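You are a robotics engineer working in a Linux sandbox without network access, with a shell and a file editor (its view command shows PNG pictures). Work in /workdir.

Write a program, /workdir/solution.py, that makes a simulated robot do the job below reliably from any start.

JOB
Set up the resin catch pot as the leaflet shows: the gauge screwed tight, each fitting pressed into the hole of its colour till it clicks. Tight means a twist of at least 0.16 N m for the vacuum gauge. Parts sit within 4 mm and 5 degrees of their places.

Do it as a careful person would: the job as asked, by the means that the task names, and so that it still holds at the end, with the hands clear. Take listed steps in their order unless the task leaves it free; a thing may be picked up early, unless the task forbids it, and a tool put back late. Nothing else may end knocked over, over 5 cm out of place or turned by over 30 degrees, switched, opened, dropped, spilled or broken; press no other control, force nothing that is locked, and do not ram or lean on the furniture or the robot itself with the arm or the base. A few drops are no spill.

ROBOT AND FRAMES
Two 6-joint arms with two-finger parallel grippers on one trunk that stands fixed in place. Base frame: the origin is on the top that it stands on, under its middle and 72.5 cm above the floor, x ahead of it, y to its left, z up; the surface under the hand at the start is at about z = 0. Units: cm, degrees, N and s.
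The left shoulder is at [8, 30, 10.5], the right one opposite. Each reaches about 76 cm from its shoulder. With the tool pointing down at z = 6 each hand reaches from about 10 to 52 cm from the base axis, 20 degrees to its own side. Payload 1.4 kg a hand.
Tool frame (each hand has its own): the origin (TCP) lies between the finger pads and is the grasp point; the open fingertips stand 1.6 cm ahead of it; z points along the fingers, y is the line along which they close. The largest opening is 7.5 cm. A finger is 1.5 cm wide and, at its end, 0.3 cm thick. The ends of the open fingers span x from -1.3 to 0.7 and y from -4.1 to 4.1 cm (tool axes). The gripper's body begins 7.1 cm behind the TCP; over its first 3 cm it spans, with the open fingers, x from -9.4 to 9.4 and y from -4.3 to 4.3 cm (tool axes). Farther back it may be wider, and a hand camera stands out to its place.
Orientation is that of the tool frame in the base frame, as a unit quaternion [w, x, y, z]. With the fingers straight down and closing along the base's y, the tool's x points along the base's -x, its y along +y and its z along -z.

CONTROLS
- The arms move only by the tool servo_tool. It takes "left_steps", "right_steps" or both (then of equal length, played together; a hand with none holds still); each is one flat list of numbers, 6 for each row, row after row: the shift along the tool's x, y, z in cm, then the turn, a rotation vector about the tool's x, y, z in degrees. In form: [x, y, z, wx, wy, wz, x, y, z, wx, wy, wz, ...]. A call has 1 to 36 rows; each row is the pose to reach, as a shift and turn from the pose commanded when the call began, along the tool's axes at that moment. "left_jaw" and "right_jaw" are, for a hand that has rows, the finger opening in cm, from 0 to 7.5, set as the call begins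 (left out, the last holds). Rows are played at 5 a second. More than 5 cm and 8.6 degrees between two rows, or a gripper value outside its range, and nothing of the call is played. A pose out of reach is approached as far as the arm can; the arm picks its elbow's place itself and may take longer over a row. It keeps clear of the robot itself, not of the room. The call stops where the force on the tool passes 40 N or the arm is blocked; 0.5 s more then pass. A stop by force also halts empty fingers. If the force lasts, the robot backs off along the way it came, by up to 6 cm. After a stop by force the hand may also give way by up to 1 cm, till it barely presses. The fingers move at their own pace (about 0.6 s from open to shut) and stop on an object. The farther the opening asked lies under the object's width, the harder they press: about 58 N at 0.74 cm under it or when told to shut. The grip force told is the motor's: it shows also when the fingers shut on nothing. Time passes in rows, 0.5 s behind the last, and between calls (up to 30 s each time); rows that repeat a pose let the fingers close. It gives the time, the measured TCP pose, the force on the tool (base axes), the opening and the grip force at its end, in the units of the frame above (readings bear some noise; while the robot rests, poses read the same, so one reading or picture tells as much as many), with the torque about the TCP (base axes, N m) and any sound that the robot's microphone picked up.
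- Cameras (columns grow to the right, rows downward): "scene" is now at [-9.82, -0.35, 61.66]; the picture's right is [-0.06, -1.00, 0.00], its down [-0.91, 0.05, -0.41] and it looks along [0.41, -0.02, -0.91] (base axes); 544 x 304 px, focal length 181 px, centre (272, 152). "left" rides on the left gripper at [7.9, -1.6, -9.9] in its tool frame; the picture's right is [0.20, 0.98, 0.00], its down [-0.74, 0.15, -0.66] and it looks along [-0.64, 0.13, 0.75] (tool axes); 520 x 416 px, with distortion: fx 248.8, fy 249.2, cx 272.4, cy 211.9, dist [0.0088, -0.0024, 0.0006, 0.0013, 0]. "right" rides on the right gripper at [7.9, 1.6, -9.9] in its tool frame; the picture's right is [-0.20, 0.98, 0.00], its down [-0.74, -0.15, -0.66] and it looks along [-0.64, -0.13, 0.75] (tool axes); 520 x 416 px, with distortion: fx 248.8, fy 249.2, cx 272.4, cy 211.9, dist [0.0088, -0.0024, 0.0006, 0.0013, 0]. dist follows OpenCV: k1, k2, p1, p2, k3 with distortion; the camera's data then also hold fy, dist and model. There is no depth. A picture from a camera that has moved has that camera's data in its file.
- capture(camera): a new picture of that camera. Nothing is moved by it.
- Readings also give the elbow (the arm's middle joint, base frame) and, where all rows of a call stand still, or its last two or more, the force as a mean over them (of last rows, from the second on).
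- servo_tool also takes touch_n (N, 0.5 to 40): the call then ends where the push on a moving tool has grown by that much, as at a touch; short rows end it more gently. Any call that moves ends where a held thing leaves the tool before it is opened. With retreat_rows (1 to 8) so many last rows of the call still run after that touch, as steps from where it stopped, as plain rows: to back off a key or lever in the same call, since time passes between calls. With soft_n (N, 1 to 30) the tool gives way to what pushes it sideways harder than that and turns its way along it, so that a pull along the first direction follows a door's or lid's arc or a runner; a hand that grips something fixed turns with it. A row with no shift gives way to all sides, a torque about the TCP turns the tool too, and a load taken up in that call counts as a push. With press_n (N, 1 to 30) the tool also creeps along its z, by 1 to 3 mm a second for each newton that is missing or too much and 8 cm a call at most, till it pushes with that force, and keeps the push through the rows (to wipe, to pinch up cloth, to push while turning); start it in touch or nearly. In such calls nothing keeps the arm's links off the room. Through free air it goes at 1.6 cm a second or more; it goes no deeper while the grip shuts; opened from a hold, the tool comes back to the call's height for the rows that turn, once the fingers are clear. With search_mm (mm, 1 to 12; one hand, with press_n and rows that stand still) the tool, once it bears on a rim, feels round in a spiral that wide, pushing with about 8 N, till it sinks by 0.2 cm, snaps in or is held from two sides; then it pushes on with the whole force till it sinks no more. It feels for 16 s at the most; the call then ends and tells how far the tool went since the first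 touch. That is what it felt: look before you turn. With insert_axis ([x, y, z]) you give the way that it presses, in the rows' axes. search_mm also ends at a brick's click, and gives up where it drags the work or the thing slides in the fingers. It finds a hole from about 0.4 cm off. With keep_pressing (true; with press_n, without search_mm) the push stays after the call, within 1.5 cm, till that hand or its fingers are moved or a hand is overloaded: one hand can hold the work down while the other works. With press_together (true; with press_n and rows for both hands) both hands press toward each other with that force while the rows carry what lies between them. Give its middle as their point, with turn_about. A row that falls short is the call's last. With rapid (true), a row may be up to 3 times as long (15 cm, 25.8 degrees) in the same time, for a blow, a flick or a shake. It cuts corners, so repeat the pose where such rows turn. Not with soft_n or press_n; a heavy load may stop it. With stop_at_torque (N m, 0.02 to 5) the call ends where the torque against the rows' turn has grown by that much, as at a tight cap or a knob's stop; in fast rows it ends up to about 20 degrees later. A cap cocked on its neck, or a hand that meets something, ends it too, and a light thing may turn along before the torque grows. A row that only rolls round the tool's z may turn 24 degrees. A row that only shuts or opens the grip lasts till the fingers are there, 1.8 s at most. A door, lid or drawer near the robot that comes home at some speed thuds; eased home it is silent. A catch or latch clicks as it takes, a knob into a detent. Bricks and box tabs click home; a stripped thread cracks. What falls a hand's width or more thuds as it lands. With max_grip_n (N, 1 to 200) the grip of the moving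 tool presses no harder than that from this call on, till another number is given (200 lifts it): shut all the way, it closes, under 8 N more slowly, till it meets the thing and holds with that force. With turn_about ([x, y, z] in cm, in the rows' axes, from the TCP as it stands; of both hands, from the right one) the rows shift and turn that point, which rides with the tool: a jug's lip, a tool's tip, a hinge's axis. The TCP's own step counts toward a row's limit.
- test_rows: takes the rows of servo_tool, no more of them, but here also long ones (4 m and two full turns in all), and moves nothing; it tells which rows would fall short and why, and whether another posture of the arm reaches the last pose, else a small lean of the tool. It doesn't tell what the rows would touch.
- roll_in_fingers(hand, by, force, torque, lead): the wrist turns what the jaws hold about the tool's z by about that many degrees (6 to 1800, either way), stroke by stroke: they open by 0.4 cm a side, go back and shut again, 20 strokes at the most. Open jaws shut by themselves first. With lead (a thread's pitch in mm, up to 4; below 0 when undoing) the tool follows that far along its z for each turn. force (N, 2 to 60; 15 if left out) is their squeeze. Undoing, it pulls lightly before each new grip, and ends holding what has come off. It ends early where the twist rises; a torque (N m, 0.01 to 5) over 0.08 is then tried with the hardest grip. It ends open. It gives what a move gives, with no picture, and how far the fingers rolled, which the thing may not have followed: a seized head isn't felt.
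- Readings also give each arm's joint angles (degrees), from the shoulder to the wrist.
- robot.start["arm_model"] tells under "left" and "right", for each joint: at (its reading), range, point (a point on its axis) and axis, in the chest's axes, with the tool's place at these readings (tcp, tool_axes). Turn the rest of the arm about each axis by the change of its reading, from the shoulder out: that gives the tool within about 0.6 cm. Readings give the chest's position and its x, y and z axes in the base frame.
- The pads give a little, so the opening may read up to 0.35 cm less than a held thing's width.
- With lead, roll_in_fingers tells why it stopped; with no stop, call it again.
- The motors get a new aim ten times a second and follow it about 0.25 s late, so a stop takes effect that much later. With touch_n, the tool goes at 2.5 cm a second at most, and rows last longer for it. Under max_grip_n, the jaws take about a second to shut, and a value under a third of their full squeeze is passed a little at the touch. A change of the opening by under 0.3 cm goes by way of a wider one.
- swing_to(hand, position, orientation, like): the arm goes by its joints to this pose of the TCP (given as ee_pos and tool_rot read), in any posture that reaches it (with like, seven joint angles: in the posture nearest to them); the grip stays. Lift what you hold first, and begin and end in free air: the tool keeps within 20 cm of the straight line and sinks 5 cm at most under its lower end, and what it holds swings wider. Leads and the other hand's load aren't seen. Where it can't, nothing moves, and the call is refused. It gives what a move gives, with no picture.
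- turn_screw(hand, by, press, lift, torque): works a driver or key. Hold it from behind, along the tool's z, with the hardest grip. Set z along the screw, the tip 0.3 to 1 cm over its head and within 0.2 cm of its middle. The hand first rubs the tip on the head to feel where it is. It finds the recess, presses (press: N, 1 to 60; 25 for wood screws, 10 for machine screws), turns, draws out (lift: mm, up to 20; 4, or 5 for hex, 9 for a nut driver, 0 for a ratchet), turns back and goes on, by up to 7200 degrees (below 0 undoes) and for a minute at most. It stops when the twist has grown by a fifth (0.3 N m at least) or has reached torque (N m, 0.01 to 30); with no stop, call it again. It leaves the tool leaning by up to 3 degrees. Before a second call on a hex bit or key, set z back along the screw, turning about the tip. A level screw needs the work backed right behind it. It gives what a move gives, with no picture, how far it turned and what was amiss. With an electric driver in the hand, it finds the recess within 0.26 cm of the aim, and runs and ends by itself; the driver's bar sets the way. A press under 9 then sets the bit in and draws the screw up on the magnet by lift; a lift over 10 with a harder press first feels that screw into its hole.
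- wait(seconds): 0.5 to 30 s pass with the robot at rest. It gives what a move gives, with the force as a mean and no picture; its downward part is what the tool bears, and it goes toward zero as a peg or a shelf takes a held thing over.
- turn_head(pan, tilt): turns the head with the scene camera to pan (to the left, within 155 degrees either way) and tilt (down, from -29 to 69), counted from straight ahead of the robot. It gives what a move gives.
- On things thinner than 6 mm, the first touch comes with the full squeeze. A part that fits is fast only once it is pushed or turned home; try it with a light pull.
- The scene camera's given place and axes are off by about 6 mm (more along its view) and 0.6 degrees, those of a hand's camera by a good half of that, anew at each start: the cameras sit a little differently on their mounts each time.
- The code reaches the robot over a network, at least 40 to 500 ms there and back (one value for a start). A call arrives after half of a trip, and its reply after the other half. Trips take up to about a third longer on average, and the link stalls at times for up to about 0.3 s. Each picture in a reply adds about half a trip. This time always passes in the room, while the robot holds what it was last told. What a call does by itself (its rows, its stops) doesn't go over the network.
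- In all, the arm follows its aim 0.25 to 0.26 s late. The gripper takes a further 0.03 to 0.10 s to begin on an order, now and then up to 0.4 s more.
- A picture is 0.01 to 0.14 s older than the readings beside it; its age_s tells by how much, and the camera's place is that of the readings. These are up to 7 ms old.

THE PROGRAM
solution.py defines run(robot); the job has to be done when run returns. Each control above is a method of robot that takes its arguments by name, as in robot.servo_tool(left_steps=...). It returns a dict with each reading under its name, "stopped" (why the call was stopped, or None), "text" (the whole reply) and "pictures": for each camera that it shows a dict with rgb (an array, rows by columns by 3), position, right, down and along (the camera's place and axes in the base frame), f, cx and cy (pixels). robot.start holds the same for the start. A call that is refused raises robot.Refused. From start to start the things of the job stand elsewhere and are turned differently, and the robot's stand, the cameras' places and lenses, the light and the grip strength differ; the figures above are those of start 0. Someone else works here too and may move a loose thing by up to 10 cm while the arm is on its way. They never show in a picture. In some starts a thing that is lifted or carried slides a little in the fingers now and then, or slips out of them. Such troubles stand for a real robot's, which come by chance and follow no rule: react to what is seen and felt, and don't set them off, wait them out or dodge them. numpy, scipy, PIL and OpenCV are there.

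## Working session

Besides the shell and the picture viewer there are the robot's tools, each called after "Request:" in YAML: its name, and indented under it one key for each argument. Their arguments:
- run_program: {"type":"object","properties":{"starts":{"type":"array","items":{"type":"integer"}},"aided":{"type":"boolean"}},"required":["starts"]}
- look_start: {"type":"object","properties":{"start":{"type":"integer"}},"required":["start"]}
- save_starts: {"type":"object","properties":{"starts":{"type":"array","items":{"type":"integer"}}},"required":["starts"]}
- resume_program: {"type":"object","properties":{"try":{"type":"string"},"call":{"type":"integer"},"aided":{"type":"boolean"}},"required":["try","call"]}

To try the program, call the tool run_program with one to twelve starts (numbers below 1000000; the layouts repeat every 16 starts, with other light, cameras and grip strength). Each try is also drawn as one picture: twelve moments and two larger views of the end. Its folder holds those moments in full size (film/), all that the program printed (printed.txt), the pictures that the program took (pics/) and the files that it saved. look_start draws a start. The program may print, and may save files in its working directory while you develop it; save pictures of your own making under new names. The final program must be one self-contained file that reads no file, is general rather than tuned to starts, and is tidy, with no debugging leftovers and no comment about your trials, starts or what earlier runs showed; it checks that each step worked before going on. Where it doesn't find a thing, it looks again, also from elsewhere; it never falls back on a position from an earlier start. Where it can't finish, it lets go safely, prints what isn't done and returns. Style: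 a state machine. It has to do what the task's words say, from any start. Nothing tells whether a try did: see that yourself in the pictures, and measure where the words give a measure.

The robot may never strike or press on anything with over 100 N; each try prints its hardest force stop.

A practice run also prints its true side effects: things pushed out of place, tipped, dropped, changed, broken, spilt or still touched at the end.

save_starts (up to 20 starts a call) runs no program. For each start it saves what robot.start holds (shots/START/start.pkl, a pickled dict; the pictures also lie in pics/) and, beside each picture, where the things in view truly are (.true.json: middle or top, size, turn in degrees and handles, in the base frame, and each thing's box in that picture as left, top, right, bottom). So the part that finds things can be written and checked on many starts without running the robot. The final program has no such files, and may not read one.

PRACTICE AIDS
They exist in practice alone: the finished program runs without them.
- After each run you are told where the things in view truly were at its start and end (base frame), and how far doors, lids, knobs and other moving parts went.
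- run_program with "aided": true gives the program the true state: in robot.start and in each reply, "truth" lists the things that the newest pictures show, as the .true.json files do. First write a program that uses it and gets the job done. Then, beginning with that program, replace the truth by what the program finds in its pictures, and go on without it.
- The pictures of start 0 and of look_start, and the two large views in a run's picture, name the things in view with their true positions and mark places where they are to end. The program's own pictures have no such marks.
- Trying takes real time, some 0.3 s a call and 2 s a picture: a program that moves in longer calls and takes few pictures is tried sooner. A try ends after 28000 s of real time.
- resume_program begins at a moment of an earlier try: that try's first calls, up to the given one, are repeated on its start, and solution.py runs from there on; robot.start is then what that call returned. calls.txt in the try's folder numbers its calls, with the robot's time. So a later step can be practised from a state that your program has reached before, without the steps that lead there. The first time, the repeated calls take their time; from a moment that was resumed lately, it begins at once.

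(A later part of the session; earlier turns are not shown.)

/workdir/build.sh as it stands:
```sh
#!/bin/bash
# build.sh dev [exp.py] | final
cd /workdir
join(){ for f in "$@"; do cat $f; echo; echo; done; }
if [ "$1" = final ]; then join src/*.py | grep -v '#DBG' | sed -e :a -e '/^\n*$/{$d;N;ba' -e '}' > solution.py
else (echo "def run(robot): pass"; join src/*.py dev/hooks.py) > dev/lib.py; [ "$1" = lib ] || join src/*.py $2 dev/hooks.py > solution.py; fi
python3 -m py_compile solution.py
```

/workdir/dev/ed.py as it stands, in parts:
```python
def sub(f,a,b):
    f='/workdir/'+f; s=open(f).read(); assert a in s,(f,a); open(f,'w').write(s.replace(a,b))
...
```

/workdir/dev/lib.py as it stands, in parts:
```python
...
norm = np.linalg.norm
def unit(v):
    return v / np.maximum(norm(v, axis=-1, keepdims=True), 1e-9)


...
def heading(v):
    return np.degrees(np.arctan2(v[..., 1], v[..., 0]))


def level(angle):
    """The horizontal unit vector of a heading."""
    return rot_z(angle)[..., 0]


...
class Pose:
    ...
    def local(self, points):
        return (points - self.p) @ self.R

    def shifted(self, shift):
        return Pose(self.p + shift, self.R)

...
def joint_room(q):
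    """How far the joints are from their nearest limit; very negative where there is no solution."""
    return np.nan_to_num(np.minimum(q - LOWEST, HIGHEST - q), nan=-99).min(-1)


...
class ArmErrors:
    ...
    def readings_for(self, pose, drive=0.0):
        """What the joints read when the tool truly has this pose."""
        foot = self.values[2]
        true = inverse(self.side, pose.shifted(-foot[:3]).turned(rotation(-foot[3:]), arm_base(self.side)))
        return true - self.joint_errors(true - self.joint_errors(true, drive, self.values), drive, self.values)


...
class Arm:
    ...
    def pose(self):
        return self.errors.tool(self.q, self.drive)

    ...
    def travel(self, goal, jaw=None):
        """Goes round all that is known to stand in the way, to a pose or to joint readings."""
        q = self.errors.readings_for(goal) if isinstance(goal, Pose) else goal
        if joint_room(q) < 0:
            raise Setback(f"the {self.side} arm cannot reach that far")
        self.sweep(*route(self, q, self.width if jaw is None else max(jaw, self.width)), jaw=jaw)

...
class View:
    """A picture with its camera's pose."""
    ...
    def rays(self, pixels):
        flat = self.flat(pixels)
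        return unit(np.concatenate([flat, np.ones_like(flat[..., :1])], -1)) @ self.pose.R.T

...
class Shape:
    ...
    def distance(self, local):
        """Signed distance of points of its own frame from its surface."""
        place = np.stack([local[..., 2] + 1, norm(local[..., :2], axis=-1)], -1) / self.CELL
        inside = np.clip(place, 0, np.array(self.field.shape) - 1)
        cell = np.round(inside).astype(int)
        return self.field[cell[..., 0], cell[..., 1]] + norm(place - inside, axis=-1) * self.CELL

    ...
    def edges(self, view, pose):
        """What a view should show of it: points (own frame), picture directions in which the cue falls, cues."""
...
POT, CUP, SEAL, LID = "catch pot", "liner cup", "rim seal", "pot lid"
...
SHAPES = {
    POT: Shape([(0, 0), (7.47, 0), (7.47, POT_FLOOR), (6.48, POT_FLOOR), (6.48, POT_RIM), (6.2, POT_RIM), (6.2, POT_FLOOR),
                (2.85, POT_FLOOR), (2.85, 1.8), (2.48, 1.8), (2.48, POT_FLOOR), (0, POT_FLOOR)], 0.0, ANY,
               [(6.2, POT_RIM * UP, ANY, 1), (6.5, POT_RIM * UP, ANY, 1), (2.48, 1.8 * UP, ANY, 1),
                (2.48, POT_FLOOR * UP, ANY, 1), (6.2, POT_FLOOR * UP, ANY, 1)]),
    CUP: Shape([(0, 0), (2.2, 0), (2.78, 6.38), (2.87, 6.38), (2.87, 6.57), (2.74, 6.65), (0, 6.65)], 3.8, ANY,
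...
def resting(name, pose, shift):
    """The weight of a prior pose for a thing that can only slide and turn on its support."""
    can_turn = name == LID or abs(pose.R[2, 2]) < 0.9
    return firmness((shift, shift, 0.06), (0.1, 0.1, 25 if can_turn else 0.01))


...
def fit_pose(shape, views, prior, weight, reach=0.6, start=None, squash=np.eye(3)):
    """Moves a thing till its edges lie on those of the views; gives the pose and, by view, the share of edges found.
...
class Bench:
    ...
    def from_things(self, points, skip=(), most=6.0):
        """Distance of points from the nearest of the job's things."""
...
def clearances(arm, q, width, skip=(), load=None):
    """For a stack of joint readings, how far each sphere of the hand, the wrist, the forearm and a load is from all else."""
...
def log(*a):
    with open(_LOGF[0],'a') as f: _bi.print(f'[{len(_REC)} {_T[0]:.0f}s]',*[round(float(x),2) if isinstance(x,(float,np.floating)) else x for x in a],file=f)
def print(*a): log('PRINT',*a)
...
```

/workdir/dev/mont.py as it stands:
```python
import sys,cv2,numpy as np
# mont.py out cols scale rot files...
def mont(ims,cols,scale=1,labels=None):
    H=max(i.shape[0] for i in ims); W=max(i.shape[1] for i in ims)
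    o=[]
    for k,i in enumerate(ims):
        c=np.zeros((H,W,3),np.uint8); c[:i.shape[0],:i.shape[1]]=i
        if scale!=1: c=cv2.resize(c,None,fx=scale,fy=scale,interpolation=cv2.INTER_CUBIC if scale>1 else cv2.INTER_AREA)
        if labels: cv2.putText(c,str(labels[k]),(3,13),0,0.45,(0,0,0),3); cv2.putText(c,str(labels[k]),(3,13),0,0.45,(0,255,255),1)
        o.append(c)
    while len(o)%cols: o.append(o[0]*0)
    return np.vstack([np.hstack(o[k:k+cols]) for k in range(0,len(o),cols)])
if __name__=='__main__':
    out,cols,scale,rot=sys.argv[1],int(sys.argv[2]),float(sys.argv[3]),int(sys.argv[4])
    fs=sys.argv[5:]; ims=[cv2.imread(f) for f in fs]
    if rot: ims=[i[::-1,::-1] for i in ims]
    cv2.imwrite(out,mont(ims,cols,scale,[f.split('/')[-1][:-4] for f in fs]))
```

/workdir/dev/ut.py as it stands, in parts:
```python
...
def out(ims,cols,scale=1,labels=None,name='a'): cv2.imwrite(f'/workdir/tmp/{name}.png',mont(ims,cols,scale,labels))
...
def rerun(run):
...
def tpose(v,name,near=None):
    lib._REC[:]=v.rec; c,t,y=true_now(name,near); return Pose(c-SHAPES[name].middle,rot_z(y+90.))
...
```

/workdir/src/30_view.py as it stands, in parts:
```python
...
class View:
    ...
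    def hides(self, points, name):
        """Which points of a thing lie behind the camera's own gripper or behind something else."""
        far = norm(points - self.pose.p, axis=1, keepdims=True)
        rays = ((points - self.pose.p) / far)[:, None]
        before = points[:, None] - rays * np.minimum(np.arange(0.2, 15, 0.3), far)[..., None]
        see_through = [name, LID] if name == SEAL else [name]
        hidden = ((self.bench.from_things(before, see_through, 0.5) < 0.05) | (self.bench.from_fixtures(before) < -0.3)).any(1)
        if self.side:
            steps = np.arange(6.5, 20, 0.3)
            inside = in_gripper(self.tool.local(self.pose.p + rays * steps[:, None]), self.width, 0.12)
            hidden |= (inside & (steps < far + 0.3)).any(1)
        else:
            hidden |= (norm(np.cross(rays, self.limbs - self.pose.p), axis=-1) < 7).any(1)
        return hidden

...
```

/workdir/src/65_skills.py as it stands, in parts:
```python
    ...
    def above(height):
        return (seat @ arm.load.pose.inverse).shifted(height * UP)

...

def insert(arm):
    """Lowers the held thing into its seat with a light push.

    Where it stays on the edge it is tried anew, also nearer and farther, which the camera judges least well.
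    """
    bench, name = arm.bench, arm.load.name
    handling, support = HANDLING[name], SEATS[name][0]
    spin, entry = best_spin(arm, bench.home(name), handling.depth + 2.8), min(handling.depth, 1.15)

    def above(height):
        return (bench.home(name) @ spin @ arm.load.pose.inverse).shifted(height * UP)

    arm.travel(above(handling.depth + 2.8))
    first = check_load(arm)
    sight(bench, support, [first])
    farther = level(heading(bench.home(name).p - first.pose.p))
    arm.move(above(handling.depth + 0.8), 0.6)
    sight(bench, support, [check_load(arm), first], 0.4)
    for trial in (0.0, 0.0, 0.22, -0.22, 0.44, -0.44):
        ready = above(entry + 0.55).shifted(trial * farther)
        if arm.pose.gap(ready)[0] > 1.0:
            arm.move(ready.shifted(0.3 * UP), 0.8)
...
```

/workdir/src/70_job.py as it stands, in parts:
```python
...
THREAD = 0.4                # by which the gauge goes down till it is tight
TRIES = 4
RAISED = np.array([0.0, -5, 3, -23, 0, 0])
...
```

```bash
cd /workdir && cat src/60_plan.py; cat dev/hooks.py dev/c.py dev/ut.py dev/lg.sh dev/sp.sh dev/ed.py
```

```text
# ---------------------------------------------------------------- keeping clear

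def hand_spheres(side, width):
    """Spheres (x, y, z in the tool frame, radius) that fill the fingers, their rails, the motor and the camera."""
    spheres = []
    for z in (1.47, 1.0, 0.5, 0.0, -0.6, -1.3, -2.2, -3.2, -4.6, -6.0):
        radius = np.interp(z, FINGER_Z, FINGER_THICK) / 2
        back, front = np.interp(z + radius / 2, FINGER_Z, FINGER_BACK) + 0.8 * radius, FINGER_FRONT - radius
        for x in np.linspace(back, front, 2 + int((front - back) / (0.6 + 2 * radius))):
            spheres += [(x, sign * (width / 2 + radius), z, radius) for sign in (-1, 1)]
    rail = max(2.8, width / 2 + 0.9)
    spheres += [(x, y, -7.1, 1.9) for x in (-7.6, -4.4, -1.1) for y in np.linspace(-rail, rail, 4)]
    spheres += [(-4.4, 0, z, 3.4) for z in (-11, -14, -17)]
    spheres += [(x, -0.2 * SIDE[side] * x, z, radius) for x, z, radius in ((0.5, -12, 1.4), (3, -12, 1.4), (5.5, -11.8, 1.5), (8.6, -10.8, 2.0))]
    return np.array(spheres)


def clearances(arm, q, width, skip=(), load=None):
    """For a stack of joint readings, how far each sphere of the hand, the wrist, the forearm and a load is from all else."""
    tool = arm.errors.tool(q, 0.0)
    _, places, axes = chain(arm.side, q + arm.errors.values[0])
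    spheres = hand_spheres(arm.side, width)
    if load:
        hull = load.pose.p + SHAPES[load.name].hull @ load.pose.R.T
        spheres = np.vstack([spheres, np.column_stack([hull, np.zeros(len(hull))])])
    links = ([places[:, 4] + out * axes[:, 4] for out in (4, 7)] + [places[:, 3] + 4 * axes[:, 4]]
             + [places[:, 3] + share * (places[:, 2] - places[:, 3]) for share in (0, 0.2, 0.4)])
    centres = np.concatenate([tool.p[:, None] + spheres[:, :3] @ tool.R.transpose(0, 2, 1), np.stack(links, 1)], 1)
    gap = np.minimum(arm.bench.from_things(centres, skip, 8.0), arm.bench.from_fixtures(centres))
    for share, radius in ((0.0, 9.0), (0.3, 5.5), (0.5, 5.5), (0.7, 5.5)):
        upper_arm = places[:, 1] + share * (places[:, 2] - places[:, 1])
        gap[:, :len(spheres)] = np.minimum(gap, norm(centres - upper_arm[:, None], axis=-1) - radius)[:, :len(spheres)]
    for other in arm.bench.arms:
        if other is not arm:
            limbs = KDTree(other.limbs(other.mirror * PARKED))
            gap = np.minimum(gap, limbs.query(centres, distance_upper_bound=15)[0] - 6.0)
    return np.minimum(gap, centres[..., 2]) - np.r_[spheres[:, 3], [3.6] * len(links)]


def route(arm, goal, width):
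    """Joint readings through which an arm gets to a goal, as short a way as leaves it room."""
    def room(path):
        return clearances(arm, path, width, [arm.load.name] if arm.load else [], arm.load).min(1)

    start, random = arm.q, np.random.default_rng(0)
    ends = room(np.array([start, goal])) - 0.3
    rise = np.array([0, -0.6, -0.6, 0, 0, 0])
    ways = [[]] + [[start + first * rise, goal + second * rise] for first in (0, 6, 12, 20, 30) for second in (0, 6, 12, 20, 30)]
    for spread in np.linspace(4, 40, 120):
        ways.append([start + share * (goal - start) + spread * (rise + random.normal(0, 0.6, 6)) for share in np.sort(random.random(2))])
    ways = [np.array([start, *way, goal]) for way in ways if all(joint_room(q) > 0 for q in way)]
    best = None
    for way in sorted(ways, key=lambda way: norm(np.diff(way, axis=0), axis=1).sum()):
        path = between(way, 2.0)
        tool, places, _ = chain(arm.side, path)
        wanted = np.minimum(ends[0] + 0.3 * norm(tool.p - tool.p[0], axis=1), ends[1] + 0.3 * norm(tool.p - tool.p[-1], axis=1))
        spare = min((room(path) - np.minimum(wanted, 3.0)).min(), norm((places[:, 4] - arm.base)[:, :2], axis=1).min() - 9.5)
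        if best is None or spare > best[0]:
            best = spare, way
        if spare >= 0:
            break
    log("route", arm.side, best[0], len(best[1]), ends)  #DBG
    if best[0] < -1.5:
        raise Setback(f"the {arm.side} arm has no clear way")
    return best[1][1:]


# ---------------------------------------------------------------- choosing how to take a thing

@dataclass
class Handling:
    """How a thing is held and put in its place."""
    height: float           # of the hold, on the thing's axis
    width: float            # of the thing at that height
    opening: float
    force: float
    weight: float
    depth: float            # by which it sinks into its place
    slack: float = 0.0      # by which it may stay above its place under a light push
    aside: tuple = (0.0,)   # where its axis may lie along the line on which the fingers close
    laid: tuple = ()        # its tilt when it is let go lying, and when it has come to rest


HANDLING = {
    CUP: Handling(5.4, 5.6, WIDE, 5.0, 0.1, 7.7, laid=(88, 84.3)),
    SEAL: Handling(0.9, 1.14, 3.2, 20.0, 0.3, 0.8, aside=(-6.55, 6.55)),
    LID: Handling(2.95, 2.6, 4.8, 200.0, 2.0, 0.7),
    GAUGE: Handling(3.85, 4.38, 6.6, 200.0, 0.7, 0.6, laid=(102, 60)),
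    VALVE: Handling(2.8, 2.22, 4.4, 200.0, 0.1, 1.15, 0.5, laid=(102, 90)),
    RED_TAIL: Handling(3.55, 1.06, 3.8, 200.0, 0.1, 1.15, 0.5, laid=(90, 90)),
    BLUE_TAIL: Handling(3.55, 1.06, 3.8, 200.0, 0.1, 1.15, 0.5, laid=(90, 90)),
}
BITES = {0.0: (0.0, 0, 0.3), 0.3: (0.0, 0, 0.85), 0.8: (0.2, 0, 1.25)}      # cost: point of the tool frame at the hold
SPINS = Pose(np.zeros((24, 3)), rot_z(np.arange(24) * 15.0))
EASY_LEAN = 15.0            # puts the wrist straight above the hold
RELAY_COST = 4.0
RELEASE = 1.1               # by which the fingers open to let go


@dataclass
class Transfer:
    """One carry: the tool's pose in the thing's frame, where the thing was and where it is put."""
    arm: Arm
    grasp: Pose
    origin: Pose
    goal: Pose
    final: bool


def grasps(name):
    """All ways to hold a thing but for the spin round its axis: tool poses in its frame, their leans and their costs."""
    handling = HANDLING[name]
    leans, costs, asides = np.array(list(itertools.product(np.arange(-180, 180, 2.5), BITES, handling.aside))).T
    bites = np.array([BITES[cost] for cost in costs]) + np.outer(asides, [0, 1, 0])
    holds = Pose(handling.height * UP, attitude(0.0, leans)) @ Pose(-bites, np.eye(3))
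    spheres = hand_spheres("left", handling.width + 0.6)
    gaps = SHAPES[name].distance(holds.p[:, None] + spheres[:, :3] @ holds.R.transpose(0, 2, 1)) - spheres[:, 3]
    clear = gaps.min(1) > 0.15
    return holds[clear], leans[clear], costs[clear]


def hover_height(name, pose, tool):
    """How far above its hold the fingers are well clear of a thing."""
    return (pose.p + SHAPES[name].hull @ pose.R.T)[:, 2].max() + 4.0 - tool.p[..., 2]


def awkwardness(arm, name, pose, holds, width, rise=None, leeway=0.0):
    """For holds (rows) and spins (columns), how hard it is to come down on a thing so; infinite where it can't be done."""
    tools = pose @ SPINS[None] @ holds[:, None]
    cost = np.full(tools.p.shape[:2], np.inf)
    able = (tools.R[..., 2, 2] < -0.45) & (np.abs(tools.R[..., 2, 1]) < 0.3)
    able[able] = joint_room(inverse(arm.side, tools[able])) > -3
    if not able.any():
        return cost
    low = tools[able]
    high = low.shifted(np.outer(hover_height(name, pose, low) if rise is None else rise, UP))
    q, q_high = arm.errors.readings_for(low), arm.errors.readings_for(high)
    joints = np.minimum(joint_room(q), joint_room(q_high))
    good = ((joints > 3 - 2 * leeway) & (norm((low.at(LINKS[5]) - arm.base)[:, :2], axis=1) > 11 - leeway)
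            & (np.minimum(q, q_high)[:, 2] > -60 - 3 * leeway))
    able[able] = good
    if not able.any():
        return cost
    q, q_high, joints = q[good], q_high[good], joints[good]
    gaps = np.minimum(clearances(arm, q, width, [name]), clearances(arm, (q + q_high) / 2, width, [name]))
    tips = np.count_nonzero(hand_spheres(arm.side, width)[:, 2] > -1)
    near, far = gaps[:, :tips].min(1), gaps[:, tips:].min(1)
    cost[able] = np.where((near > 0.15 - 0.3 * leeway) & (far > 0.3 - 0.3 * leeway),
                          0.1 / np.maximum(near, 0.1) + 1.5 / np.clip(far, 0.1, 3) + 4 / joints
                          + (q[:, 5] / 130) ** 2 + 3 * np.abs(low.R[good, 2, 1]) + np.maximum(-35 - q[:, 2], 0) / 15
                          + (2 if rise is None else 4) * arm.bench.screened(pose.at(SHAPES[name].middle), low[good].at(arm.mount.p), [name, POT]),
                          np.inf)
    return cost


def relay_spots(bench, name, count=3):
    """The freest places of the table that both arms reach."""
    grid = bench.grid[::2, ::2].reshape(-1, 3)
    room = np.minimum(bench.from_things(grid + 0.5 * UP, [name], 14.0), bench.from_fixtures(grid))
    reach = np.max([norm((grid - arm_base(side))[:, :2], axis=1) for side in SIDE], 0)
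    worth = np.where(room > SHAPES[name].radius + 1.5, room - np.maximum(reach - 44, 0) - np.maximum(20 - grid[:, 0], 0), -np.inf)
    for _ in range(count):
        if worth.max() > -np.inf:
            spot = grid[worth.argmax()]
            worth[norm(grid - spot, axis=1) < 7] = -np.inf
            yield spot


def plan_transfer(bench, name, failed):
    """The next carry of a thing: straight to its place, or to a spot where it can be taken up in a better way.

    Holds are shunned that are like those of the failed carries.
    """
    shape, handling, arms, home = SHAPES[name], HANDLING[name], bench.arms, bench.home(name)
    holds, leans, hold_costs = grasps(name)

    def tables(pose, width=handling.opening, rise=None):
        return np.array([awkwardness(arm, name, pose, holds, width, rise) for arm in arms])

    def carry(take, put):
        return take + (put if name == LID else put.min(2, keepdims=True)) + hold_costs[:, None]

    here = tables(bench.things[name])
    for transfer in failed:
        likeness = ((bench.things[name] @ SPINS[None] @ holds[:, None]).R * (transfer.origin @ transfer.grasp).R).sum((2, 3))
        here[arms.index(transfer.arm)] += 1.0 + 3.0 * (likeness > 2.8)
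    there = tables(home, handling.width + RELEASE, handling.depth + 2.8) + (((leans - EASY_LEAN) / 10) ** 2)[:, None]
    choices = [(carry(here, there), home)]
    for spot in relay_spots(bench, name):
        if min(costs.min() for costs, _ in choices) < 8:
            break
        for yaw in (0.0, 90.0, 180.0, 270.0) if name == LID else (0.0,):
            stood = shape.rest(spot, 0.0, yaw)
            standing = tables(stood)
            onward = RELAY_COST + carry(standing, there).min()
            choices.append((carry(here, standing) + onward, stood))
        if handling.laid and choices[-1][0].min() > 30:
            for yaw in np.arange(0.0, 360, 30):
                laid, lying = shape.rest(spot, handling.laid[0], yaw), tables(shape.rest(spot, handling.laid[1], yaw))
                rest = min(carry(lying, there).min(), carry(lying, standing).min() + onward)
                choices.append((carry(here, tables(laid)) + RELAY_COST + rest, laid))
    costs, goal = min(choices, key=lambda choice: choice[0].min())
    if np.isinf(costs.min()):
        raise Setback(f"there is no way to take the {name}")
    side, hold, spin = np.unravel_index(costs.argmin(), costs.shape)
    log("plan", name, arms[side].side, "lean", leans[hold], "bite", hold_costs[hold], "cost", costs.min(), "home" if goal is home else (goal.p.round(), goal.R[:, 2]))  #DBG
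    return Transfer(arms[side], SPINS[spin] @ holds[hold], bench.things[name], goal, goal is home)


def vantages(bench, point, count, skip):
    """An arm and its joint readings for several looks at a point, from well above the table and from sides far apart."""
    yaws, pitches, distances = np.array(list(itertools.product(np.arange(0.0, 360, 20), (-10, 10, 25, 40), (14, 19)))).T
    axes = attitude(yaws, pitches)
    tools = Pose(point - distances[:, None] * axes[..., 2], axes)
    for arm in sorted(bench.arms, key=lambda arm: abs(norm((point - arm.base)[:2]) - 33)):
        q = arm.errors.readings_for(tools)
        good = (joint_room(q) > 4) & (q[:, 2] > -60) & (norm((tools.at(LINKS[5]) - arm.base)[:, :2], axis=1) > 12)
        if good.any():
            good[good] = clearances(arm, q[good], WIDE).min(1) > 3
        if good.any():
            q, eyes = q[good], tools[good].at(arm.mount.p)
            worth = -0.02 * norm(q - arm.q, axis=1) - 0.3 * distances[good] - 20 * bench.screened(point + UP, eyes, skip)
            for _ in range(count):
                best = worth.argmax()
                worth -= np.maximum(20 - norm(eyes - eyes[best], axis=1), 0)
                yield arm, q[best]
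            return
import pickle as _pk, builtins as _bi, traceback as _tb
np.set_printoptions(precision=2,suppress=True,linewidth=220)
_REC=[]; _T=[0.0]; _LOGF=['log.txt']; _KEEP={}
def log(*a):
    with open(_LOGF[0],'a') as f: _bi.print(f'[{len(_REC)} {_T[0]:.0f}s]',*[round(float(x),2) if isinstance(x,(float,np.floating)) else x for x in a],file=f)
def print(*a): log('PRINT',*a)
class _Spy:
    def __init__(s,r): s._r=r; s.start=r.start; s.Refused=r.Refused
    def __getattr__(s,n):
        f=getattr(s._r,n)
        def g(**k):
            try: d=f(**k)
            except s.Refused as e: _REC.append((n,k,str(e))); log('REFUSED',n,e); raise
            _REC.append((n,k,d)); _T[0]=d.get('time_s',_T[0])
            ex=[l for l in d['text'].splitlines() if not l.startswith(('time_s','left_','right_','chest','head pan','taken','left joints allow','right joints allow'))]
            if ex or d['stopped']: log('REPLY',n,d['stopped'],ex)
            return d
        return g
def truth_of(d,name): return [t for t in d.get('truth',[]) if t['name']==name]
_run=run
def run(robot):
    try: _run(_Spy(robot))
    except Exception as e: log("CRASH",_tb.format_exc()); _bi.print("CRASH",repr(e)[:100])
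    finally:
        _pk.dump((robot.start,_REC),open('rec.pkl','wb')); _pk.dump(_KEEP,open('keep.pkl','wb'))
_FR=[1,0]
def true_now(name,near=None):
    "newest truth of a thing: centre in my frame, tilt, yaw"
    for n,k,d in _REC[::-1]:
        L=[] if isinstance(d,str) else truth_of(d,'hose tail' if 'tail' in name else name)
        if L:
            C=[(lambda z:np.array([z.real,z.imag,t['centre'][2]]))(_FR[0]*(t['centre'][0]+1j*t['centre'][1])+_FR[1]) for t in L]
            i=0 if near is None else int(np.argmin([norm(c-near) for c in C]))
            return C[i],L[i]['tilt'],L[i]['yaw']+np.degrees(np.angle(_FR[0]))
def truly(name,pose):
    m=pose.at(SHAPES[name].middle); t=true_now(name,m)
    return '' if t is None else '| true-mine %s tilt %d/%.0f'%(t[0]-m,t[1],angle_between(pose.R[:,2],UP))
def relative(name,b):
    sup,seat=(POT,8.38*UP) if name==LID else SEATS[name]; t=true_now(name,b.things[name].p); u=true_now(sup)
    if t is None or u is None: return ''
    o=u[0]-(4.3 if sup==POT else 1.65)*UP+rot_z(u[2]+90)@seat
    return '| TRUE %s tilt %d yaw %d sup %d'%(t[0]-o-SHAPES[name].middle,t[1],wrapped(t[2]-u[2]),u[2])
def _start():
    import os; return os.getcwd().split('start')[-1].split('_')[0]
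def surveyed(job):
    b=job.bench; A=[];B=[]
    for n in (POT,CUP,SEAL,LID,GAUGE,VALVE):
        t=true_now(n)
        if t and n in b.things:
            m=b.things[n].at(SHAPES[n].middle)
            if norm(m-t[0])<3.5: A.append(t[0][0]+1j*t[0][1]); B.append(m[0]+1j*m[1])
    if len(A)>2: A=np.array(A);B=np.array(B); r=np.vdot(A-A.mean(),B-B.mean()); r/=abs(r); _FR[:]=r,B.mean()-r*A.mean()
    _KEEP.update(values=[a.errors.values for a in job.arms],balance=b.balance,heights=b.heights,ends=b.mat_ends,frame=list(_FR),head=(job.head.p,job.head.R),things={n:(p.p,p.R) for n,p in b.things.items()})
    _pk.dump(_KEEP,open(f'/workdir/cache/k{_start()}.pkl','wb'))
def cached_survey(job):
    import os; f=f'/workdir/cache/k{_start()}.pkl'
    if not os.path.exists(f): return _survey(job)
    K=_pk.load(open(f,'rb')); K.pop('lag',0); _KEEP.update(K); b=job.bench; _FR[:]=K['frame']
    job.robot.turn_head(pan=0,tilt=55)
    for a in job.arms: a.sweep(RAISED,jaw=.3); a.fix_aim(); a.sweep(PARKED*a.mirror)
    for a,v in zip(job.arms,K['values']): a.errors.values=v
    b.balance=K['balance']; b.mat_ends=K['ends']; b.set_heights(K['heights']); b.things={n:Pose(*p) for n,p in K['things'].items()}; job.head=Pose(*K['head'])
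    job.missing=[n for n in MARKS if n not in b.things]
    return job.choose
_survey=Job.survey
if 'CACHED' in globals(): Job.survey=cached_survey
CACHED = True
import sys,pickle,glob,json,time
sys.path.insert(0,'/workdir/dev')
import lib
from lib import *
from builtins import print
from mont import mont
lib.log=lambda *a: print(*a)
def unpack(d):
    v=View.__new__(View)
    for k,x in d.items(): setattr(v,k,Pose(*x) if isinstance(x,tuple) else unpack(x) if isinstance(x,dict) else x)
    return v
def crop(v,c,rad,size=460,img=None,flip=True):
    u=v.project(np.array(c,float)); r=rad*v.focal[0]/v.pose.local(np.array(c,float))[2]; s=size/(2*r)*(-1 if flip and v.side else 1)
    M=np.array([[s,0,size/2-s*u[0]],[0,s,size/2-s*u[1]]])
    return cv2.warpAffine(v.rgb[...,::-1] if img is None else img,M,(size,size),flags=cv2.INTER_CUBIC),M
def dots(im,M,px,col=(0,255,0),r=1):
    for p in np.reshape(px,(-1,2))@M[:,:2].T+M[:,2]:
        if np.all(np.abs(p)<1e4): cv2.circle(im,(int(p[0]*16),int(p[1]*16)),int(r*16),col,-1,cv2.LINE_AA,4)
def out(ims,cols,scale=1,labels=None,name='a'): cv2.imwrite(f'/workdir/tmp/{name}.png',mont(ims,cols,scale,labels))
class Fake:
    def __init__(s,start): s.start=start
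    def capture(s,camera): return s.nxt
def replay_views(run):
    "all captures of a run as Views (uncalibrated arms)"
    import os
    if os.path.exists(run+'/rec.pkl'): start,rec=pickle.load(open(run+'/rec.pkl','rb')); rec=[r[2] for r in rec]
    else:
        rec=[r[4] for r in pickle.load(open(run+'/log.pkl','rb'))]; start=pickle.load(open('/workdir/shots/'+run.split('start')[-1]+'/start.pkl','rb'))
    f=Fake(start); B=Bench(); arms={s:Arm(f,s,B) for s in SIDE}; V=[]
    for d in rec:
        if isinstance(d,str): continue
        if 'time_s' in d: [a.read(d) for a in arms.values()]
        for c in d['pictures']:
            f.nxt=d; V.append(View(d["pictures"][c],B) if c=='scene' else arms[c].look())
    return list(arms.values()),V
def show(v,shape,pose,size=300,zoom=1.15):
    im,M=crop(v,pose.at(shape.height/2*UP),zoom*np.hypot(shape.radius,shape.height/2),size)
    p,n,c=shape.edges(v,pose); dots(im,M,v.project(pose.p+p@pose.R.T),r=.6); return im
SETS=[0,1,2,3,5,7,9,10,12,13,14,15]
def load(s):
    arms,V,P,T,(r,o)=pickle.load(open(f'/workdir/cache/{s}.pkl','rb'))
    for L in T.values():
        for t in L:
            z=r*(t['centre'][0]+1j*t['centre'][1])+o; t['c']=np.array([z.real,z.imag,t['centre'][2]]); t['yaw']+=np.degrees(np.angle(r))
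    def red(t):
        return np.median([sample(v.rgb,v.project(t['c'])[None,None])[0,0]@[1.,0,-1] for v in V if v.frames(v.project(t['c']))])
    tl=sorted(T['hose tail'],key=red); T[BLUE_TAIL],T[RED_TAIL]=[tl[0]],[tl[1]]
    return arms,V,P,T
def rerun(run):
    "views of a cached-calibration run, with the truth at each"
    s=run.split('start')[-1].split('_')[0]; run='/workdir/runs/'+run; arms,V=replay_views(run); K=pickle.load(open(run+'/keep.pkl','rb'))
    if 'values' in K:
        b=Bench(); b.balance=K['balance']; b.set_heights(K['heights']); vals=K['values']; lib._FR[:]=K.get('frame',[1,0])
    else:
        A,_,_,_,fr=pickle.load(open(f'/workdir/cache/{s}.pkl','rb')); b=pickle.load(open(f'/workdir/cache/b{s}.pkl','rb')); lib._FR[:]=fr; vals=[a.errors.values for a in A]
    for a,c in zip(arms,vals): a.errors.values=c; a.bench=b
    rec=pickle.load(open(run+'/rec.pkl','rb'))[1]; idx=[i for i,r in enumerate(rec) if r[0]=='capture']
    for v,i in zip(V,idx):
        v.bench=b; v.rec=rec[:i+1]
        if v.side: v.place(arms[v.side=='right'])
    return arms,{i+1:v for v,i in zip(V,idx)},b
def tpose(v,name,near=None):
    lib._REC[:]=v.rec; c,t,y=true_now(name,near); return Pose(c-SHAPES[name].middle,rot_z(y+90.))
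def held_cases(pats):
    "in-hand views with the prior and the true middle/tilt"
    for run in sorted(sum([glob.glob('/workdir/runs/'+a) for a in pats],[])):
        r=run.split('/')[-1]; arms,V,b=rerun(r); K=pickle.load(open(run+'/keep.pkl','rb'))
        for i,name,p,R in K.get('held',[]):
            v=V[i]; prior=v.tool@Pose(p,R); lib._REC[:]=v.rec[-1:]; t=true_now(name,prior.p)
            if t: yield r,i,name,v,prior,t
#!/bin/bash
# lg.sh RUN pattern [width]
for d in /workdir/runs/$1*; do echo "== $(basename $d)"; grep -E "${2:-SETBACK|CRASH|Error|PRINT|placed|plan}" $d/log.txt | sed -e 's/  */ /g' -e 's/\[ /[/g' -e 's/ \]/]/g' -e 's/hose tail/t/;s/vacuum //;s/bleed //;s/liner //;s/rim //;s/pot lid/lid/;s/catch //' | cut -c1-${3:-140}; done
#!/bin/bash
# sp.sh RUN_start first last [exclude] [width]: log lines of a span of calls
awk -F'[[ ]' -v a=$2 -v b=$3 '$2>=a && $2<=b' /workdir/runs/$1/log.txt | grep -vE "${4:-route|STATE}" | sed -e 's/  */ /g' -e 's/\[ /[/g' -e 's/ \]/]/g' -e 's/hose tail/t/;s/vacuum //;s/bleed //;s/liner //;s/rim //;s/pot lid/lid/;s/catch //' -e 's/^\[\([0-9]*\) [0-9]*s\]/\1/' -e 's/\b0\./\./g' | cut -c1-${5:-160}
def sub(f,a,b):
    f='/workdir/'+f; s=open(f).read(); assert a in s,(f,a); open(f,'w').write(s.replace(a,b))
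def cut(f,a,b,new):
    f='/workdir/'+f; s=open(f).read(); i=s.index(a); j=s.index(b,i) if b else len(s); open(f,'w').write(s[:i]+new+s[j:])
```

```bash
cd /workdir && dev/lg.sh 017 'STATE|SETBACK|CRASH|sight (rim|catch|pot)|in hand pot' 170 | head -90; cat src/10_kin.py | sed -n 1,103p
```

```text
== 017_start1
[0 0s] STATE survey None
[52 97s] STATE choose None
[53 97s] STATE pick cup
[63 140s] STATE place cup
[65 144s] sight pot [-0.04 0.09 -0.05] [0.08 0.09 0.] [0.81] | true-mine [0.09 0.01 0.07] tilt 0/0
[67 147s] sight pot [0.04 0.03 -0.04] [0.08 0.03 0.] [0.82 0.82] | true-mine [0.05 -0.01 0.11] tilt 0/0
[72 156s] sight pot [-0.02 -0.07 0.05] [-0.03 0. 0.] [0.83 0.74] | true-mine [0.07 0.06 0.07] tilt 0/0
[72 156s] STATE release cup
[76 162s] STATE choose cup
[77 162s] STATE pick seal
[79 167s] sight seal [-0.06 0.03 -0.01] [-0.15 -0.04 0.] [0.88] | true-mine [0.04 -0.03 0.04] tilt 0/0
[82 171s] sight seal [-0. -0.04 -0.02] [-0.16 -0.03 -0.] [0.89 0.85] | true-mine [0.05 0.01 0.05] tilt 0/0
[87 179s] STATE place seal
[89 183s] sight pot [-0.03 -0.01 0.02] [-0.09 -0.03 0.] [0.92] | true-mine [0.09 0.06 0.05] tilt 0/0
[91 186s] sight pot [0.03 -0.01 0.02] [-0.06 -0.04 -0.] [0.84 0.85] | true-mine [0.07 0.06 0.03] tilt 0/0
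[96 194s] sight pot [0.04 -0.03 -0.02] [-0.06 0.04 -0.] [0.79 0.5] | true-mine [0.03 0.09 0.05] tilt 0/0
[96 194s] STATE release seal
[100 199s] sight seal [-0.08 -0.05 -0.03] [0.01 -0.18 -0.] [0.84] | true-mine [0.11 0.13 0.] tilt 0/0
[100 199s] STATE choose seal
[101 199s] STATE pick lid
[103 203s] sight lid [-0.04 -0.12 0.03] [0.01 0.02 -0.02] [0.93] | true-mine [0.06 0.09 0.06] tilt 0/0
[106 207s] sight lid [-0.01 0.07 0.03] [-0. -0. 0.07] [0.89 0.93] | true-mine [0.06 0.02 0.03] tilt 0/0
[113 217s] in hand lid [0.02 0.03 0.11] [0.07 -0.12 -0.04] [0.9] 2.54 | true-mine [0.11 0.03 -0.05] tilt 0/0
[113 217s] STATE place lid
[115 222s] in hand lid [0. 0.05 -0.47] [0.99 0.72 3.63] [0.87] 2.54 | true-mine [0.01 -0.13 -0.07] tilt 1/1
[115 222s] sight seal [-0.01 0.12 0.07] [-0.02 0. 0.] [0.11] | true-mine [0.12 0.02 -0.07] tilt 0/0
[115 222s] sight seal [-0.01 0.08 0.12] [-0.03 -0.01 -0.] [0.11] | true-mine [0.12 0.05 -0.11] tilt 0/0
[115 222s] SETBACK the seal is not where it was
[115 222s] STATE recover lid
[120 232s] in hand lid [0. 0.01 -0.05] [1.48 -0.16 3.65] [0.86] 2.51 | true-mine [0.03 0.11 -0.11] tilt 0/0
[126 243s] STATE choose lid
[127 243s] STATE search lid
[133 257s] STATE choose lid
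[134 257s] STATE search lid
[140 270s] STATE choose lid
[141 270s] STATE pick lid
[144 283s] sight lid [-0.06 -0.14 -0.] [0.03 0.07 -0.22] [0.93] | true-mine [0.1 0.08 -0.01] tilt 0/0
[147 286s] sight lid [-0.03 0.02 -0.] [-0.1 0.1 0.08] [0.91 0.93] | true-mine [0.12 0.06 -0.01] tilt 0/0
[151 292s] in hand lid [-0.01 0.03 -0.01] [0.05 0.05 -0.02] [0.88] 2.48 | true-mine [0.01 0.14 -0.07] tilt 1/0
[151 292s] STATE place lid
[153 297s] in hand lid [0. -0. -0.01] [0.02 0.05 0.02] [0.9] 2.48 | true-mine [0.01 -0.05 -0.01] tilt 1/1
[153 297s] sight seal [0.04 -0.01 -0.] [-0.03 -0.01 -0.] [0.15] | true-mine [0.06 0.02 0.06] tilt 0/0
[153 297s] sight seal [0.06 -0.05 0.03] [-0.03 0.01 -0.] [0.14] | true-mine [0.05 0.05 0.03] tilt 0/0
[153 297s] SETBACK the seal is not where it was
[153 297s] STATE recover lid
[158 307s] in hand lid [-0. 0. -0.01] [-0. 0.04 -0.01] [0.89] 2.48 | true-mine [0.05 0.01 -0.18] tilt 1/0
[164 318s] STATE choose lid
[165 318s] STATE search lid
[171 332s] STATE choose lid
[172 332s] STATE search lid
[178 345s] STATE choose lid
[179 345s] STATE pick lid
[182 358s] sight lid [-0.1 -0.15 0.01] [0.03 0.09 -0.23] [0.93] | true-mine [0.16 0.08 -0.03] tilt 0/0
[185 361s] sight lid [0.08 0.06 -0.03] [-0.07 0.04 0.1] [0.88 0.92] | true-mine [0.09 0.02 -0.] tilt 0/0
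[190 370s] SETBACK the lid is not where it was
[190 370s] STATE recover lid
[194 375s] STATE choose lid
[195 375s] STATE search lid
[201 390s] STATE choose lid
[202 390s] STATE pick lid
[205 401s] sight lid [-0.03 -0.07 0.02] [0.03 0.01 -0.11] [0.93] | true-mine [0.04 0.13 0.05] tilt 0/0
[208 405s] sight lid [0.03 0.05 0.08] [-0.05 -0.14 0.04] [0.91 0.91] | true-mine [0.01 0.08 -0.03] tilt 0/0
[212 410s] in hand lid [-0.02 0.03 -0.08] [0.04 0.24 0.02] [0.89] 2.48 | true-mine [0.04 0.04 -0.05] tilt 0/0
[212 410s] STATE place lid
[214 415s] in hand lid [0. 0. -0.01] [0.01 0.01 0.03] [0.9] 2.48 | true-mine [0.06 -0.08 0.01] tilt 1/1
[214 415s] sight seal [0.16 0.08 0.04] [-0.02 0. -0.] [0.15] | true-mine [0.05 0.07 0.07] tilt 0/0
[214 415s] sight seal [0.15 0.07 0.06] [-0.02 0.01 -0.] [0.15] | true-mine [0.05 0.09 0.05] tilt 0/0
[214 415s] SETBACK the seal is not where it was
[214 415s] STATE recover lid
[219 426s] in hand lid [-0. -0. -0.] [0. 0.02 -0.03] [0.9] 2.48 | true-mine [-0.03 -0.01 -0.14] tilt 1/1
[225 436s] STATE choose lid
[225 436s] STATE finish lid
== 017_start7
[0 0s] STATE survey None
[52 90s] STATE choose None
[53 90s] STATE pick cup
[62 127s] STATE place cup
[64 130s] sight pot [0.17 0. -0.03] [0.05 0.07 0.] [0.82] | true-mine [-0.04 0.05 -0.01] tilt 0/0
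[66 133s] sight pot [0. -0.02 -0.04] [-0.03 0.01 -0.] [0.82 0.83] | true-mine [-0.04 0.07 0.03] tilt 0/0
[74 146s] sight pot [0.07 0.08 0.] [0.12 -0.15 -0.] [0.83 0.71] | true-mine [-0.1 -0.01 0.02] tilt 0/0
[74 146s] STATE release cup
[78 151s] STATE choose cup
[79 151s] STATE pick seal
[81 156s] sight seal [0.11 -0.05 -0.02] [-0.04 -0.05 0.] [0.83] | true-mine [-0.2 0.06 0.07] tilt 0/0
[84 159s] sight seal [-0.15 -0.06 -0.04] [-0.05 0.03 0.] [0.87 0.83] | true-mine [-0.05 0.12 0.11] tilt 0/0
[89 167s] STATE place seal
[91 172s] sight pot [-0.15 -0.05 -0.02] [0.06 0.16 -0.] [0.7] | true-mine [0.03 0.05 0.04] tilt 0/0
[93 174s] sight pot [0.1 -0.03 0.06] [-0.02 0.02 0.] [0.74 0.68] | true-mine [-0.07 0.08 -0.02] tilt 0/0
[99 182s] sight pot [-0.03 0.04 -0.05] [-0. -0.06 -0.] [0.88 0.55] | true-mine [-0.04 0.03 0.04] tilt 0/0
# ---------------------------------------------------------------- kinematics

SIDE = {"left": 1, "right": -1}
LOWEST = np.array([-148.0, -88, -88, -178, -88, -118])
HIGHEST = np.array([148.0, 118, 85, -2, 88, 118])
JOINT_AXES = (2, 1, 1, 1, 0, 2)
LINKS = np.array([[2, 0, 0], [0, 0, 26.4], [24.5, 0, 6], [0, 0, -7.4], [0, 0, 0], [-4.4, 0, -16.63]])
LINK_WEIGHTS = np.array([0, 14.7, 9.8, 4.6, 3.9, 8.8])


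def arm_base(side):
    return np.array([6.0, 30.0 * SIDE[side], 10.5])


def chain(side, q):
    """Tool pose, joint places and joint axes for joint angles q (or a stack of them)."""
    p, R = np.broadcast_to(arm_base(side), q.shape[:-1] + (3,)), np.eye(3)
    places, axes = [], []
    for joint, index in enumerate(JOINT_AXES):
        R = R @ about_axis(index, q[..., joint])
        places.append(p)
        axes.append(R[..., index])
        p = p + R @ LINKS[joint]
    return Pose(p, R @ FINGERS_DOWN), np.stack(places, -2), np.stack(axes, -2)


def forward(side, q):
    return chain(side, q)[0]


def inverse(side, pose):
    """Joint angles for a tool pose (or a stack of them); NaN where it is out of reach."""
    wrist = pose.at(LINKS[5]) - arm_base(side)
    swivel = heading(wrist)
    m = rot_z(-swivel) @ pose.R @ FINGERS_DOWN
    pitch = np.arctan2(m[..., 0, 2], m[..., 2, 2])
    lean = -np.arcsin(np.clip(m[..., 1, 2], -1, 1))
    roll = np.arctan2(m[..., 1, 0], m[..., 1, 1])
    out = norm(wrist[..., :2], axis=-1) - LINKS[0, 0] - LINKS[3, 2] * np.sin(pitch)
    high = wrist[..., 2] - LINKS[3, 2] * np.cos(pitch)
    upper, fore = norm(LINKS[1]), norm(LINKS[2])
    cosine = (out ** 2 + high ** 2 - upper ** 2 - fore ** 2) / (2 * upper * fore)
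    bend = np.arccos(np.where((np.abs(cosine) < 0.985) & (norm(wrist[..., :2], axis=-1) > 9), cosine, np.nan))
    shoulder = np.arctan2(out, high) - np.arctan2(fore * np.sin(bend), upper + fore * np.cos(bend))
    elbow = bend - np.arctan2(LINKS[2, 0], LINKS[2, 2])
    return np.degrees(np.stack([np.radians(swivel), shoulder, elbow, pitch - shoulder - elbow, lean, roll], -1))


def joint_room(q):
    """How far the joints are from their nearest limit; very negative where there is no solution."""
    return np.nan_to_num(np.minimum(q - LOWEST, HIGHEST - q), nan=-99).min(-1)


def jacobian(side, q, point):
    """Shift (cm) of a point of the hand and turn (degrees) of the hand for a degree of each joint."""
    _, places, axes = chain(side, q)
    return np.vstack([np.radians(np.cross(axes, point - places)).T, axes.T])


def weight_torques(side, q):
    """The torque (N m) of the arm's own weight on each joint."""
    pose, places, axes = chain(side, q)
    ends = np.concatenate([places[..., 1:, :], (places[..., 5, :] + 14 * pose.R[..., 2])[..., None, :]], -2)
    weights = LINK_WEIGHTS[:, None]
    beyond = np.triu(np.ones((6, 6)))
    lever = beyond @ (weights * (places + ends) / 2) - beyond @ weights * places
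    return (np.cross(lever, -UP) * axes).sum(-1) / 100


class ArmErrors:
    """How an arm and its camera truly lie against their readings.

    Rows of values: joint offsets, sag under weight, shift and turn of the arm's foot and of the camera's mount.
    """
    EXPECTED = np.array([[0.0] * 6, [0, 0.03, 0.08, 0.3, 0.45, 0], [0, 0, 0, 0, -0.5, 0], [0.0] * 6])
    SPREAD = np.array([[1.5] * 3 + [2.5] * 3, [0.01, 0.03, 0.05, 0.15, 0.2, 0.01],
                       [0.3, 0.3, 0.3, 1.0, 1.0, 0.01], [0.4] * 3 + [0.35] * 3])
    BACKLASH = np.array([0.17, 0.15, 0.15, 0.15, 0.14, 0.1])

    def __init__(self, side):
        self.side = side
        self.values = self.EXPECTED.copy()

    def joint_errors(self, q, drive, values):
        load = weight_torques(self.side, q)
        leaning = np.tanh(load / 0.15)
        return values[0] + values[1] * load + self.BACKLASH * (leaning - (1 - np.abs(leaning)) * drive)

    def tool(self, q, drive, values=None):
        """The true tool pose at readings q; drive is the way that each joint last turned."""
        values = self.values if values is None else values
        pose = forward(self.side, q + self.joint_errors(q, drive, values))
        return pose.turned(rotation(values[2, 3:]), arm_base(self.side)).shifted(values[2, :3])

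    def mount(self, told, values=None):
        slip = (self.values if values is None else values)[3]
        return Pose(told.p + slip[:3], rotation(slip[3:]) @ told.R)

    def readings_for(self, pose, drive=0.0):
        """What the joints read when the tool truly has this pose."""
        foot = self.values[2]
        true = inverse(self.side, pose.shifted(-foot[:3]).turned(rotation(-foot[3:]), arm_base(self.side)))
        return true - self.joint_errors(true - self.joint_errors(true, drive, self.values), drive, self.values)
```

```bash
cd /workdir && export OMP_NUM_THREADS=1 OPENBLAS_NUM_THREADS=1 && grep -E 'sight rim' runs/017_start7/log.txt | cut -c1-100 | head -8; cat > dev/t5.py <<'E'
from ut import *
ims=[]
for r,idx in (('017_start1',[115,153]),('017_start7',None),('014_start0',None),('015_start9',None)):
    arms,V,b=rerun(r)
    if idx is None:
        L=[int(l.split()[0][1:]) for l in open('/workdir/runs/'+r+'/log.txt') if 'in hand pot lid' in l]
        print(r,L); idx=L[1:3]
    for i in idx:
        ims.append(V[i].rgb[::-1,::-1,::-1].copy())
out(ims,4,0.9)
E
python3 dev/t5.py
```

```text
[81 156s] sight rim seal [ 0.11 -0.05 -0.02] [-0.04 -0.05  0.  ] [0.83] | true-mine [-0.2   0.06  0.
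[84 159s] sight rim seal [-0.15 -0.06 -0.04] [-0.05  0.03  0.  ] [0.87 0.83] | true-mine [-0.05  0.1
[103 187s] sight rim seal [ 0.05 -0.11 -0.05] [ 0.04 -0.04 -0.  ] [0.84] | true-mine [-0.09  0.06  0
[135 237s] sight rim seal [-0.05  0.02 -0.01] [-0.01 -0.03  0.  ] [0.17] | true-mine [-0.04  0.04  0
[135 237s] sight rim seal [-0.06  0.02 -0.02] [-0.02 -0.04  0.  ] [0.15] | true-mine [-0.03  0.04  0
[175 305s] sight rim seal [ 0.   -0.06  0.01] [-0.02 -0.01  0.  ] [0.15] | true-mine [-0.1   0.06  0
[175 305s] sight rim seal [-0.03 -0.05  0.  ] [-0.01 -0.03  0.  ] [0.13] | true-mine [-0.07  0.05  0
017_start7 [133, 135, 140, 173, 175, 180]
014_start0 [67, 69, 71, 78]
015_start9 [107, 109, 112, 119, 122, 129, 132, 139, 142, 149, 154, 156, 190, 192, 195, 202, 205, 212, 215, 222, 225, 232]
```

View /workdir/tmp/a.png

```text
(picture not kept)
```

```bash
cd /workdir && export OMP_NUM_THREADS=1 OPENBLAS_NUM_THREADS=1 && cat > dev/t5.py <<'E'
from ut import *
lib.log=lambda *a:None
orig=View.hides
def mk(mode):
    def hides(self,points,name):
        h=orig(self,points,name)
        if name==SEAL:
            lid=self.bench.things[LID]; rays=unit(self.pose.p-points)
            L=lid.local(points[:,None]+rays[:,None]*np.arange(.2,15,.15)[:,None]); ins=SHAPES[LID].distance(L)<0.03
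            h|= ins.any(1) if mode==0 else (ins&(norm(L[...,:2],axis=-1)<5.8)&(L[...,2]<.8)).any(1)
        return h
    return hides
for r,idx in (('017_start1',[115,153,214]),('017_start7',[135,175]),('014_start0',[69,71]),('015_start9',[109,112])):
    arms,V,b=rerun(r)
    for i in idx:
        v=V[i]; b.things={n:tpose(v,n) for n in (POT,SEAL,LID)}
        s=''
        for mode in (0,1):
            View.hides=mk(mode); k=b.things[SEAL]; P=b.things[POT]
            n=len(SHAPES[SEAL].edges(v,k)[0]); p,sh=fit_pose(SHAPES[SEAL],[v],k,resting(SEAL,k,.27),.8)
            wrong=[]
            for a in range(0,360,60):
                k2=k.shifted(3*level(a)); b.things[POT]=P.shifted(3*level(a)); wrong.append(fit_pose(SHAPES[SEAL],[v],k2,resting(SEAL,k2,.27),.8)[1][0])
            b.things[POT]=P
            s+=f' | n {n} {p.p-k.p} {sh} wrong {np.array(wrong)}'
        print(r[4:],i,' '.join(s.split()))
E
python3 dev/t5.py
```

```text
start1 115 | n 14 [0. 0. 0.] [nan] wrong [0.03 0. 0.04 0. nan nan] | n 92 [-0.05 0.01 -0.02] [0.2] wrong [0.07 0. 0.02 0.02 0.02 0.05]
start1 153 | n 12 [0. 0. 0.] [nan] wrong [0.01 0. 0.02 0.01 nan nan] | n 81 [-0.05 0. -0.02] [0.24] wrong [0.02 0. 0.01 0.02 0.02 0.02]
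start1 214 | n 21 [-0.08 -0. -0.03] [0.97] wrong [0.02 0.06 0.03 0. nan nan] | n 76 [-0.06 -0.03 -0.01] [0.32] wrong [0.02 0. 0.05 0. 0.05 0. ]
start7 135 | n 19 [ 0.07 -0.06 0.01] [0.93] wrong [ nan 0. 0.01 0.08 0. nan] | n 96 [ 0.01 -0.02 -0.04] [0.26] wrong [0.02 0.01 0.03 0.02 0.02 0.01]
start7 175 | n 14 [0. 0. 0.] [nan] wrong [ nan 0.01 0.01 0.03 0. nan] | n 95 [ 0.06 -0.02 -0.02] [0.23] wrong [0.06 0.02 0.02 0.03 0.02 0.01]
start0 69 | n 11 [0. 0. 0.] [nan] wrong [ nan 0.04 0.03 0.13 0. nan] | n 96 [ 0.1 0.12 -0.02] [0.23] wrong [0.01 0.01 0.02 0.1 0.01 0.04]
start0 71 | n 11 [0. 0. 0.] [nan] wrong [ nan 0.01 0.01 0.05 0. nan] | n 115 [ 0.14 0.07 -0. ] [0.19] wrong [0.07 0.02 0.01 0.04 0.01 0.08]
start9 109 | n 7 [0. 0. 0.] [nan] wrong [ nan 0.02 0.01 0.17 0.01 nan] | n 91 [-0.14 -0.03 -0.03] [0.14] wrong [0.07 0.07 0. 0.05 0.03 0.05]
start9 112 | n 17 [-0.13 -0.14 0. ] [0.86] wrong [ nan 0.03 0.05 0.07 0.03 nan] | n 101 [-0.14 -0.13 -0.02] [0.25] wrong [0.02 0.02 0.02 0.03 0.02 0.06]
```

```bash
cd /workdir && cat > /tmp/e.py <<'E'
import sys; sys.path.insert(0,'/workdir/dev')
from ed import *
sub('src/30_view.py','''        see_through = [name, LID] if name == SEAL else [name]
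        hidden = ((self.bench.from_things(before, see_through, 0.5)''','''        hidden = ((self.bench.from_things(before, [name], 0.5)''')
sub('src/65_skills.py','''def insert(arm):
''','''def beside(arm, pose):
    """A pose next to one over the pot, on the roomier side, in which the held lid does not hide the seal."""
    def room(pose):
        q = arm.errors.readings_for(pose)
        return -9.0 if joint_room(q) < 2 else clearances(arm, q[None], arm.width, [POT, SEAL, LID], arm.load).min()

    return max((pose.shifted(side * level(heading(pose.R[:, 1]))) for side in (-7.0, 7.0)), key=room)


def insert(arm):
''')
sub('src/65_skills.py','''    arm.travel(above(handling.depth + 2.8))
    first =''','''    hover = above(handling.depth + 2.8)
    arm.travel(beside(arm, hover) if name == LID else hover)
    first =''')
sub('src/70_job.py','TRIES = 4','TRIES = 6')
E
python3 /tmp/e.py && ./build.sh dev dev/c.py
```

```text
(no output)
```

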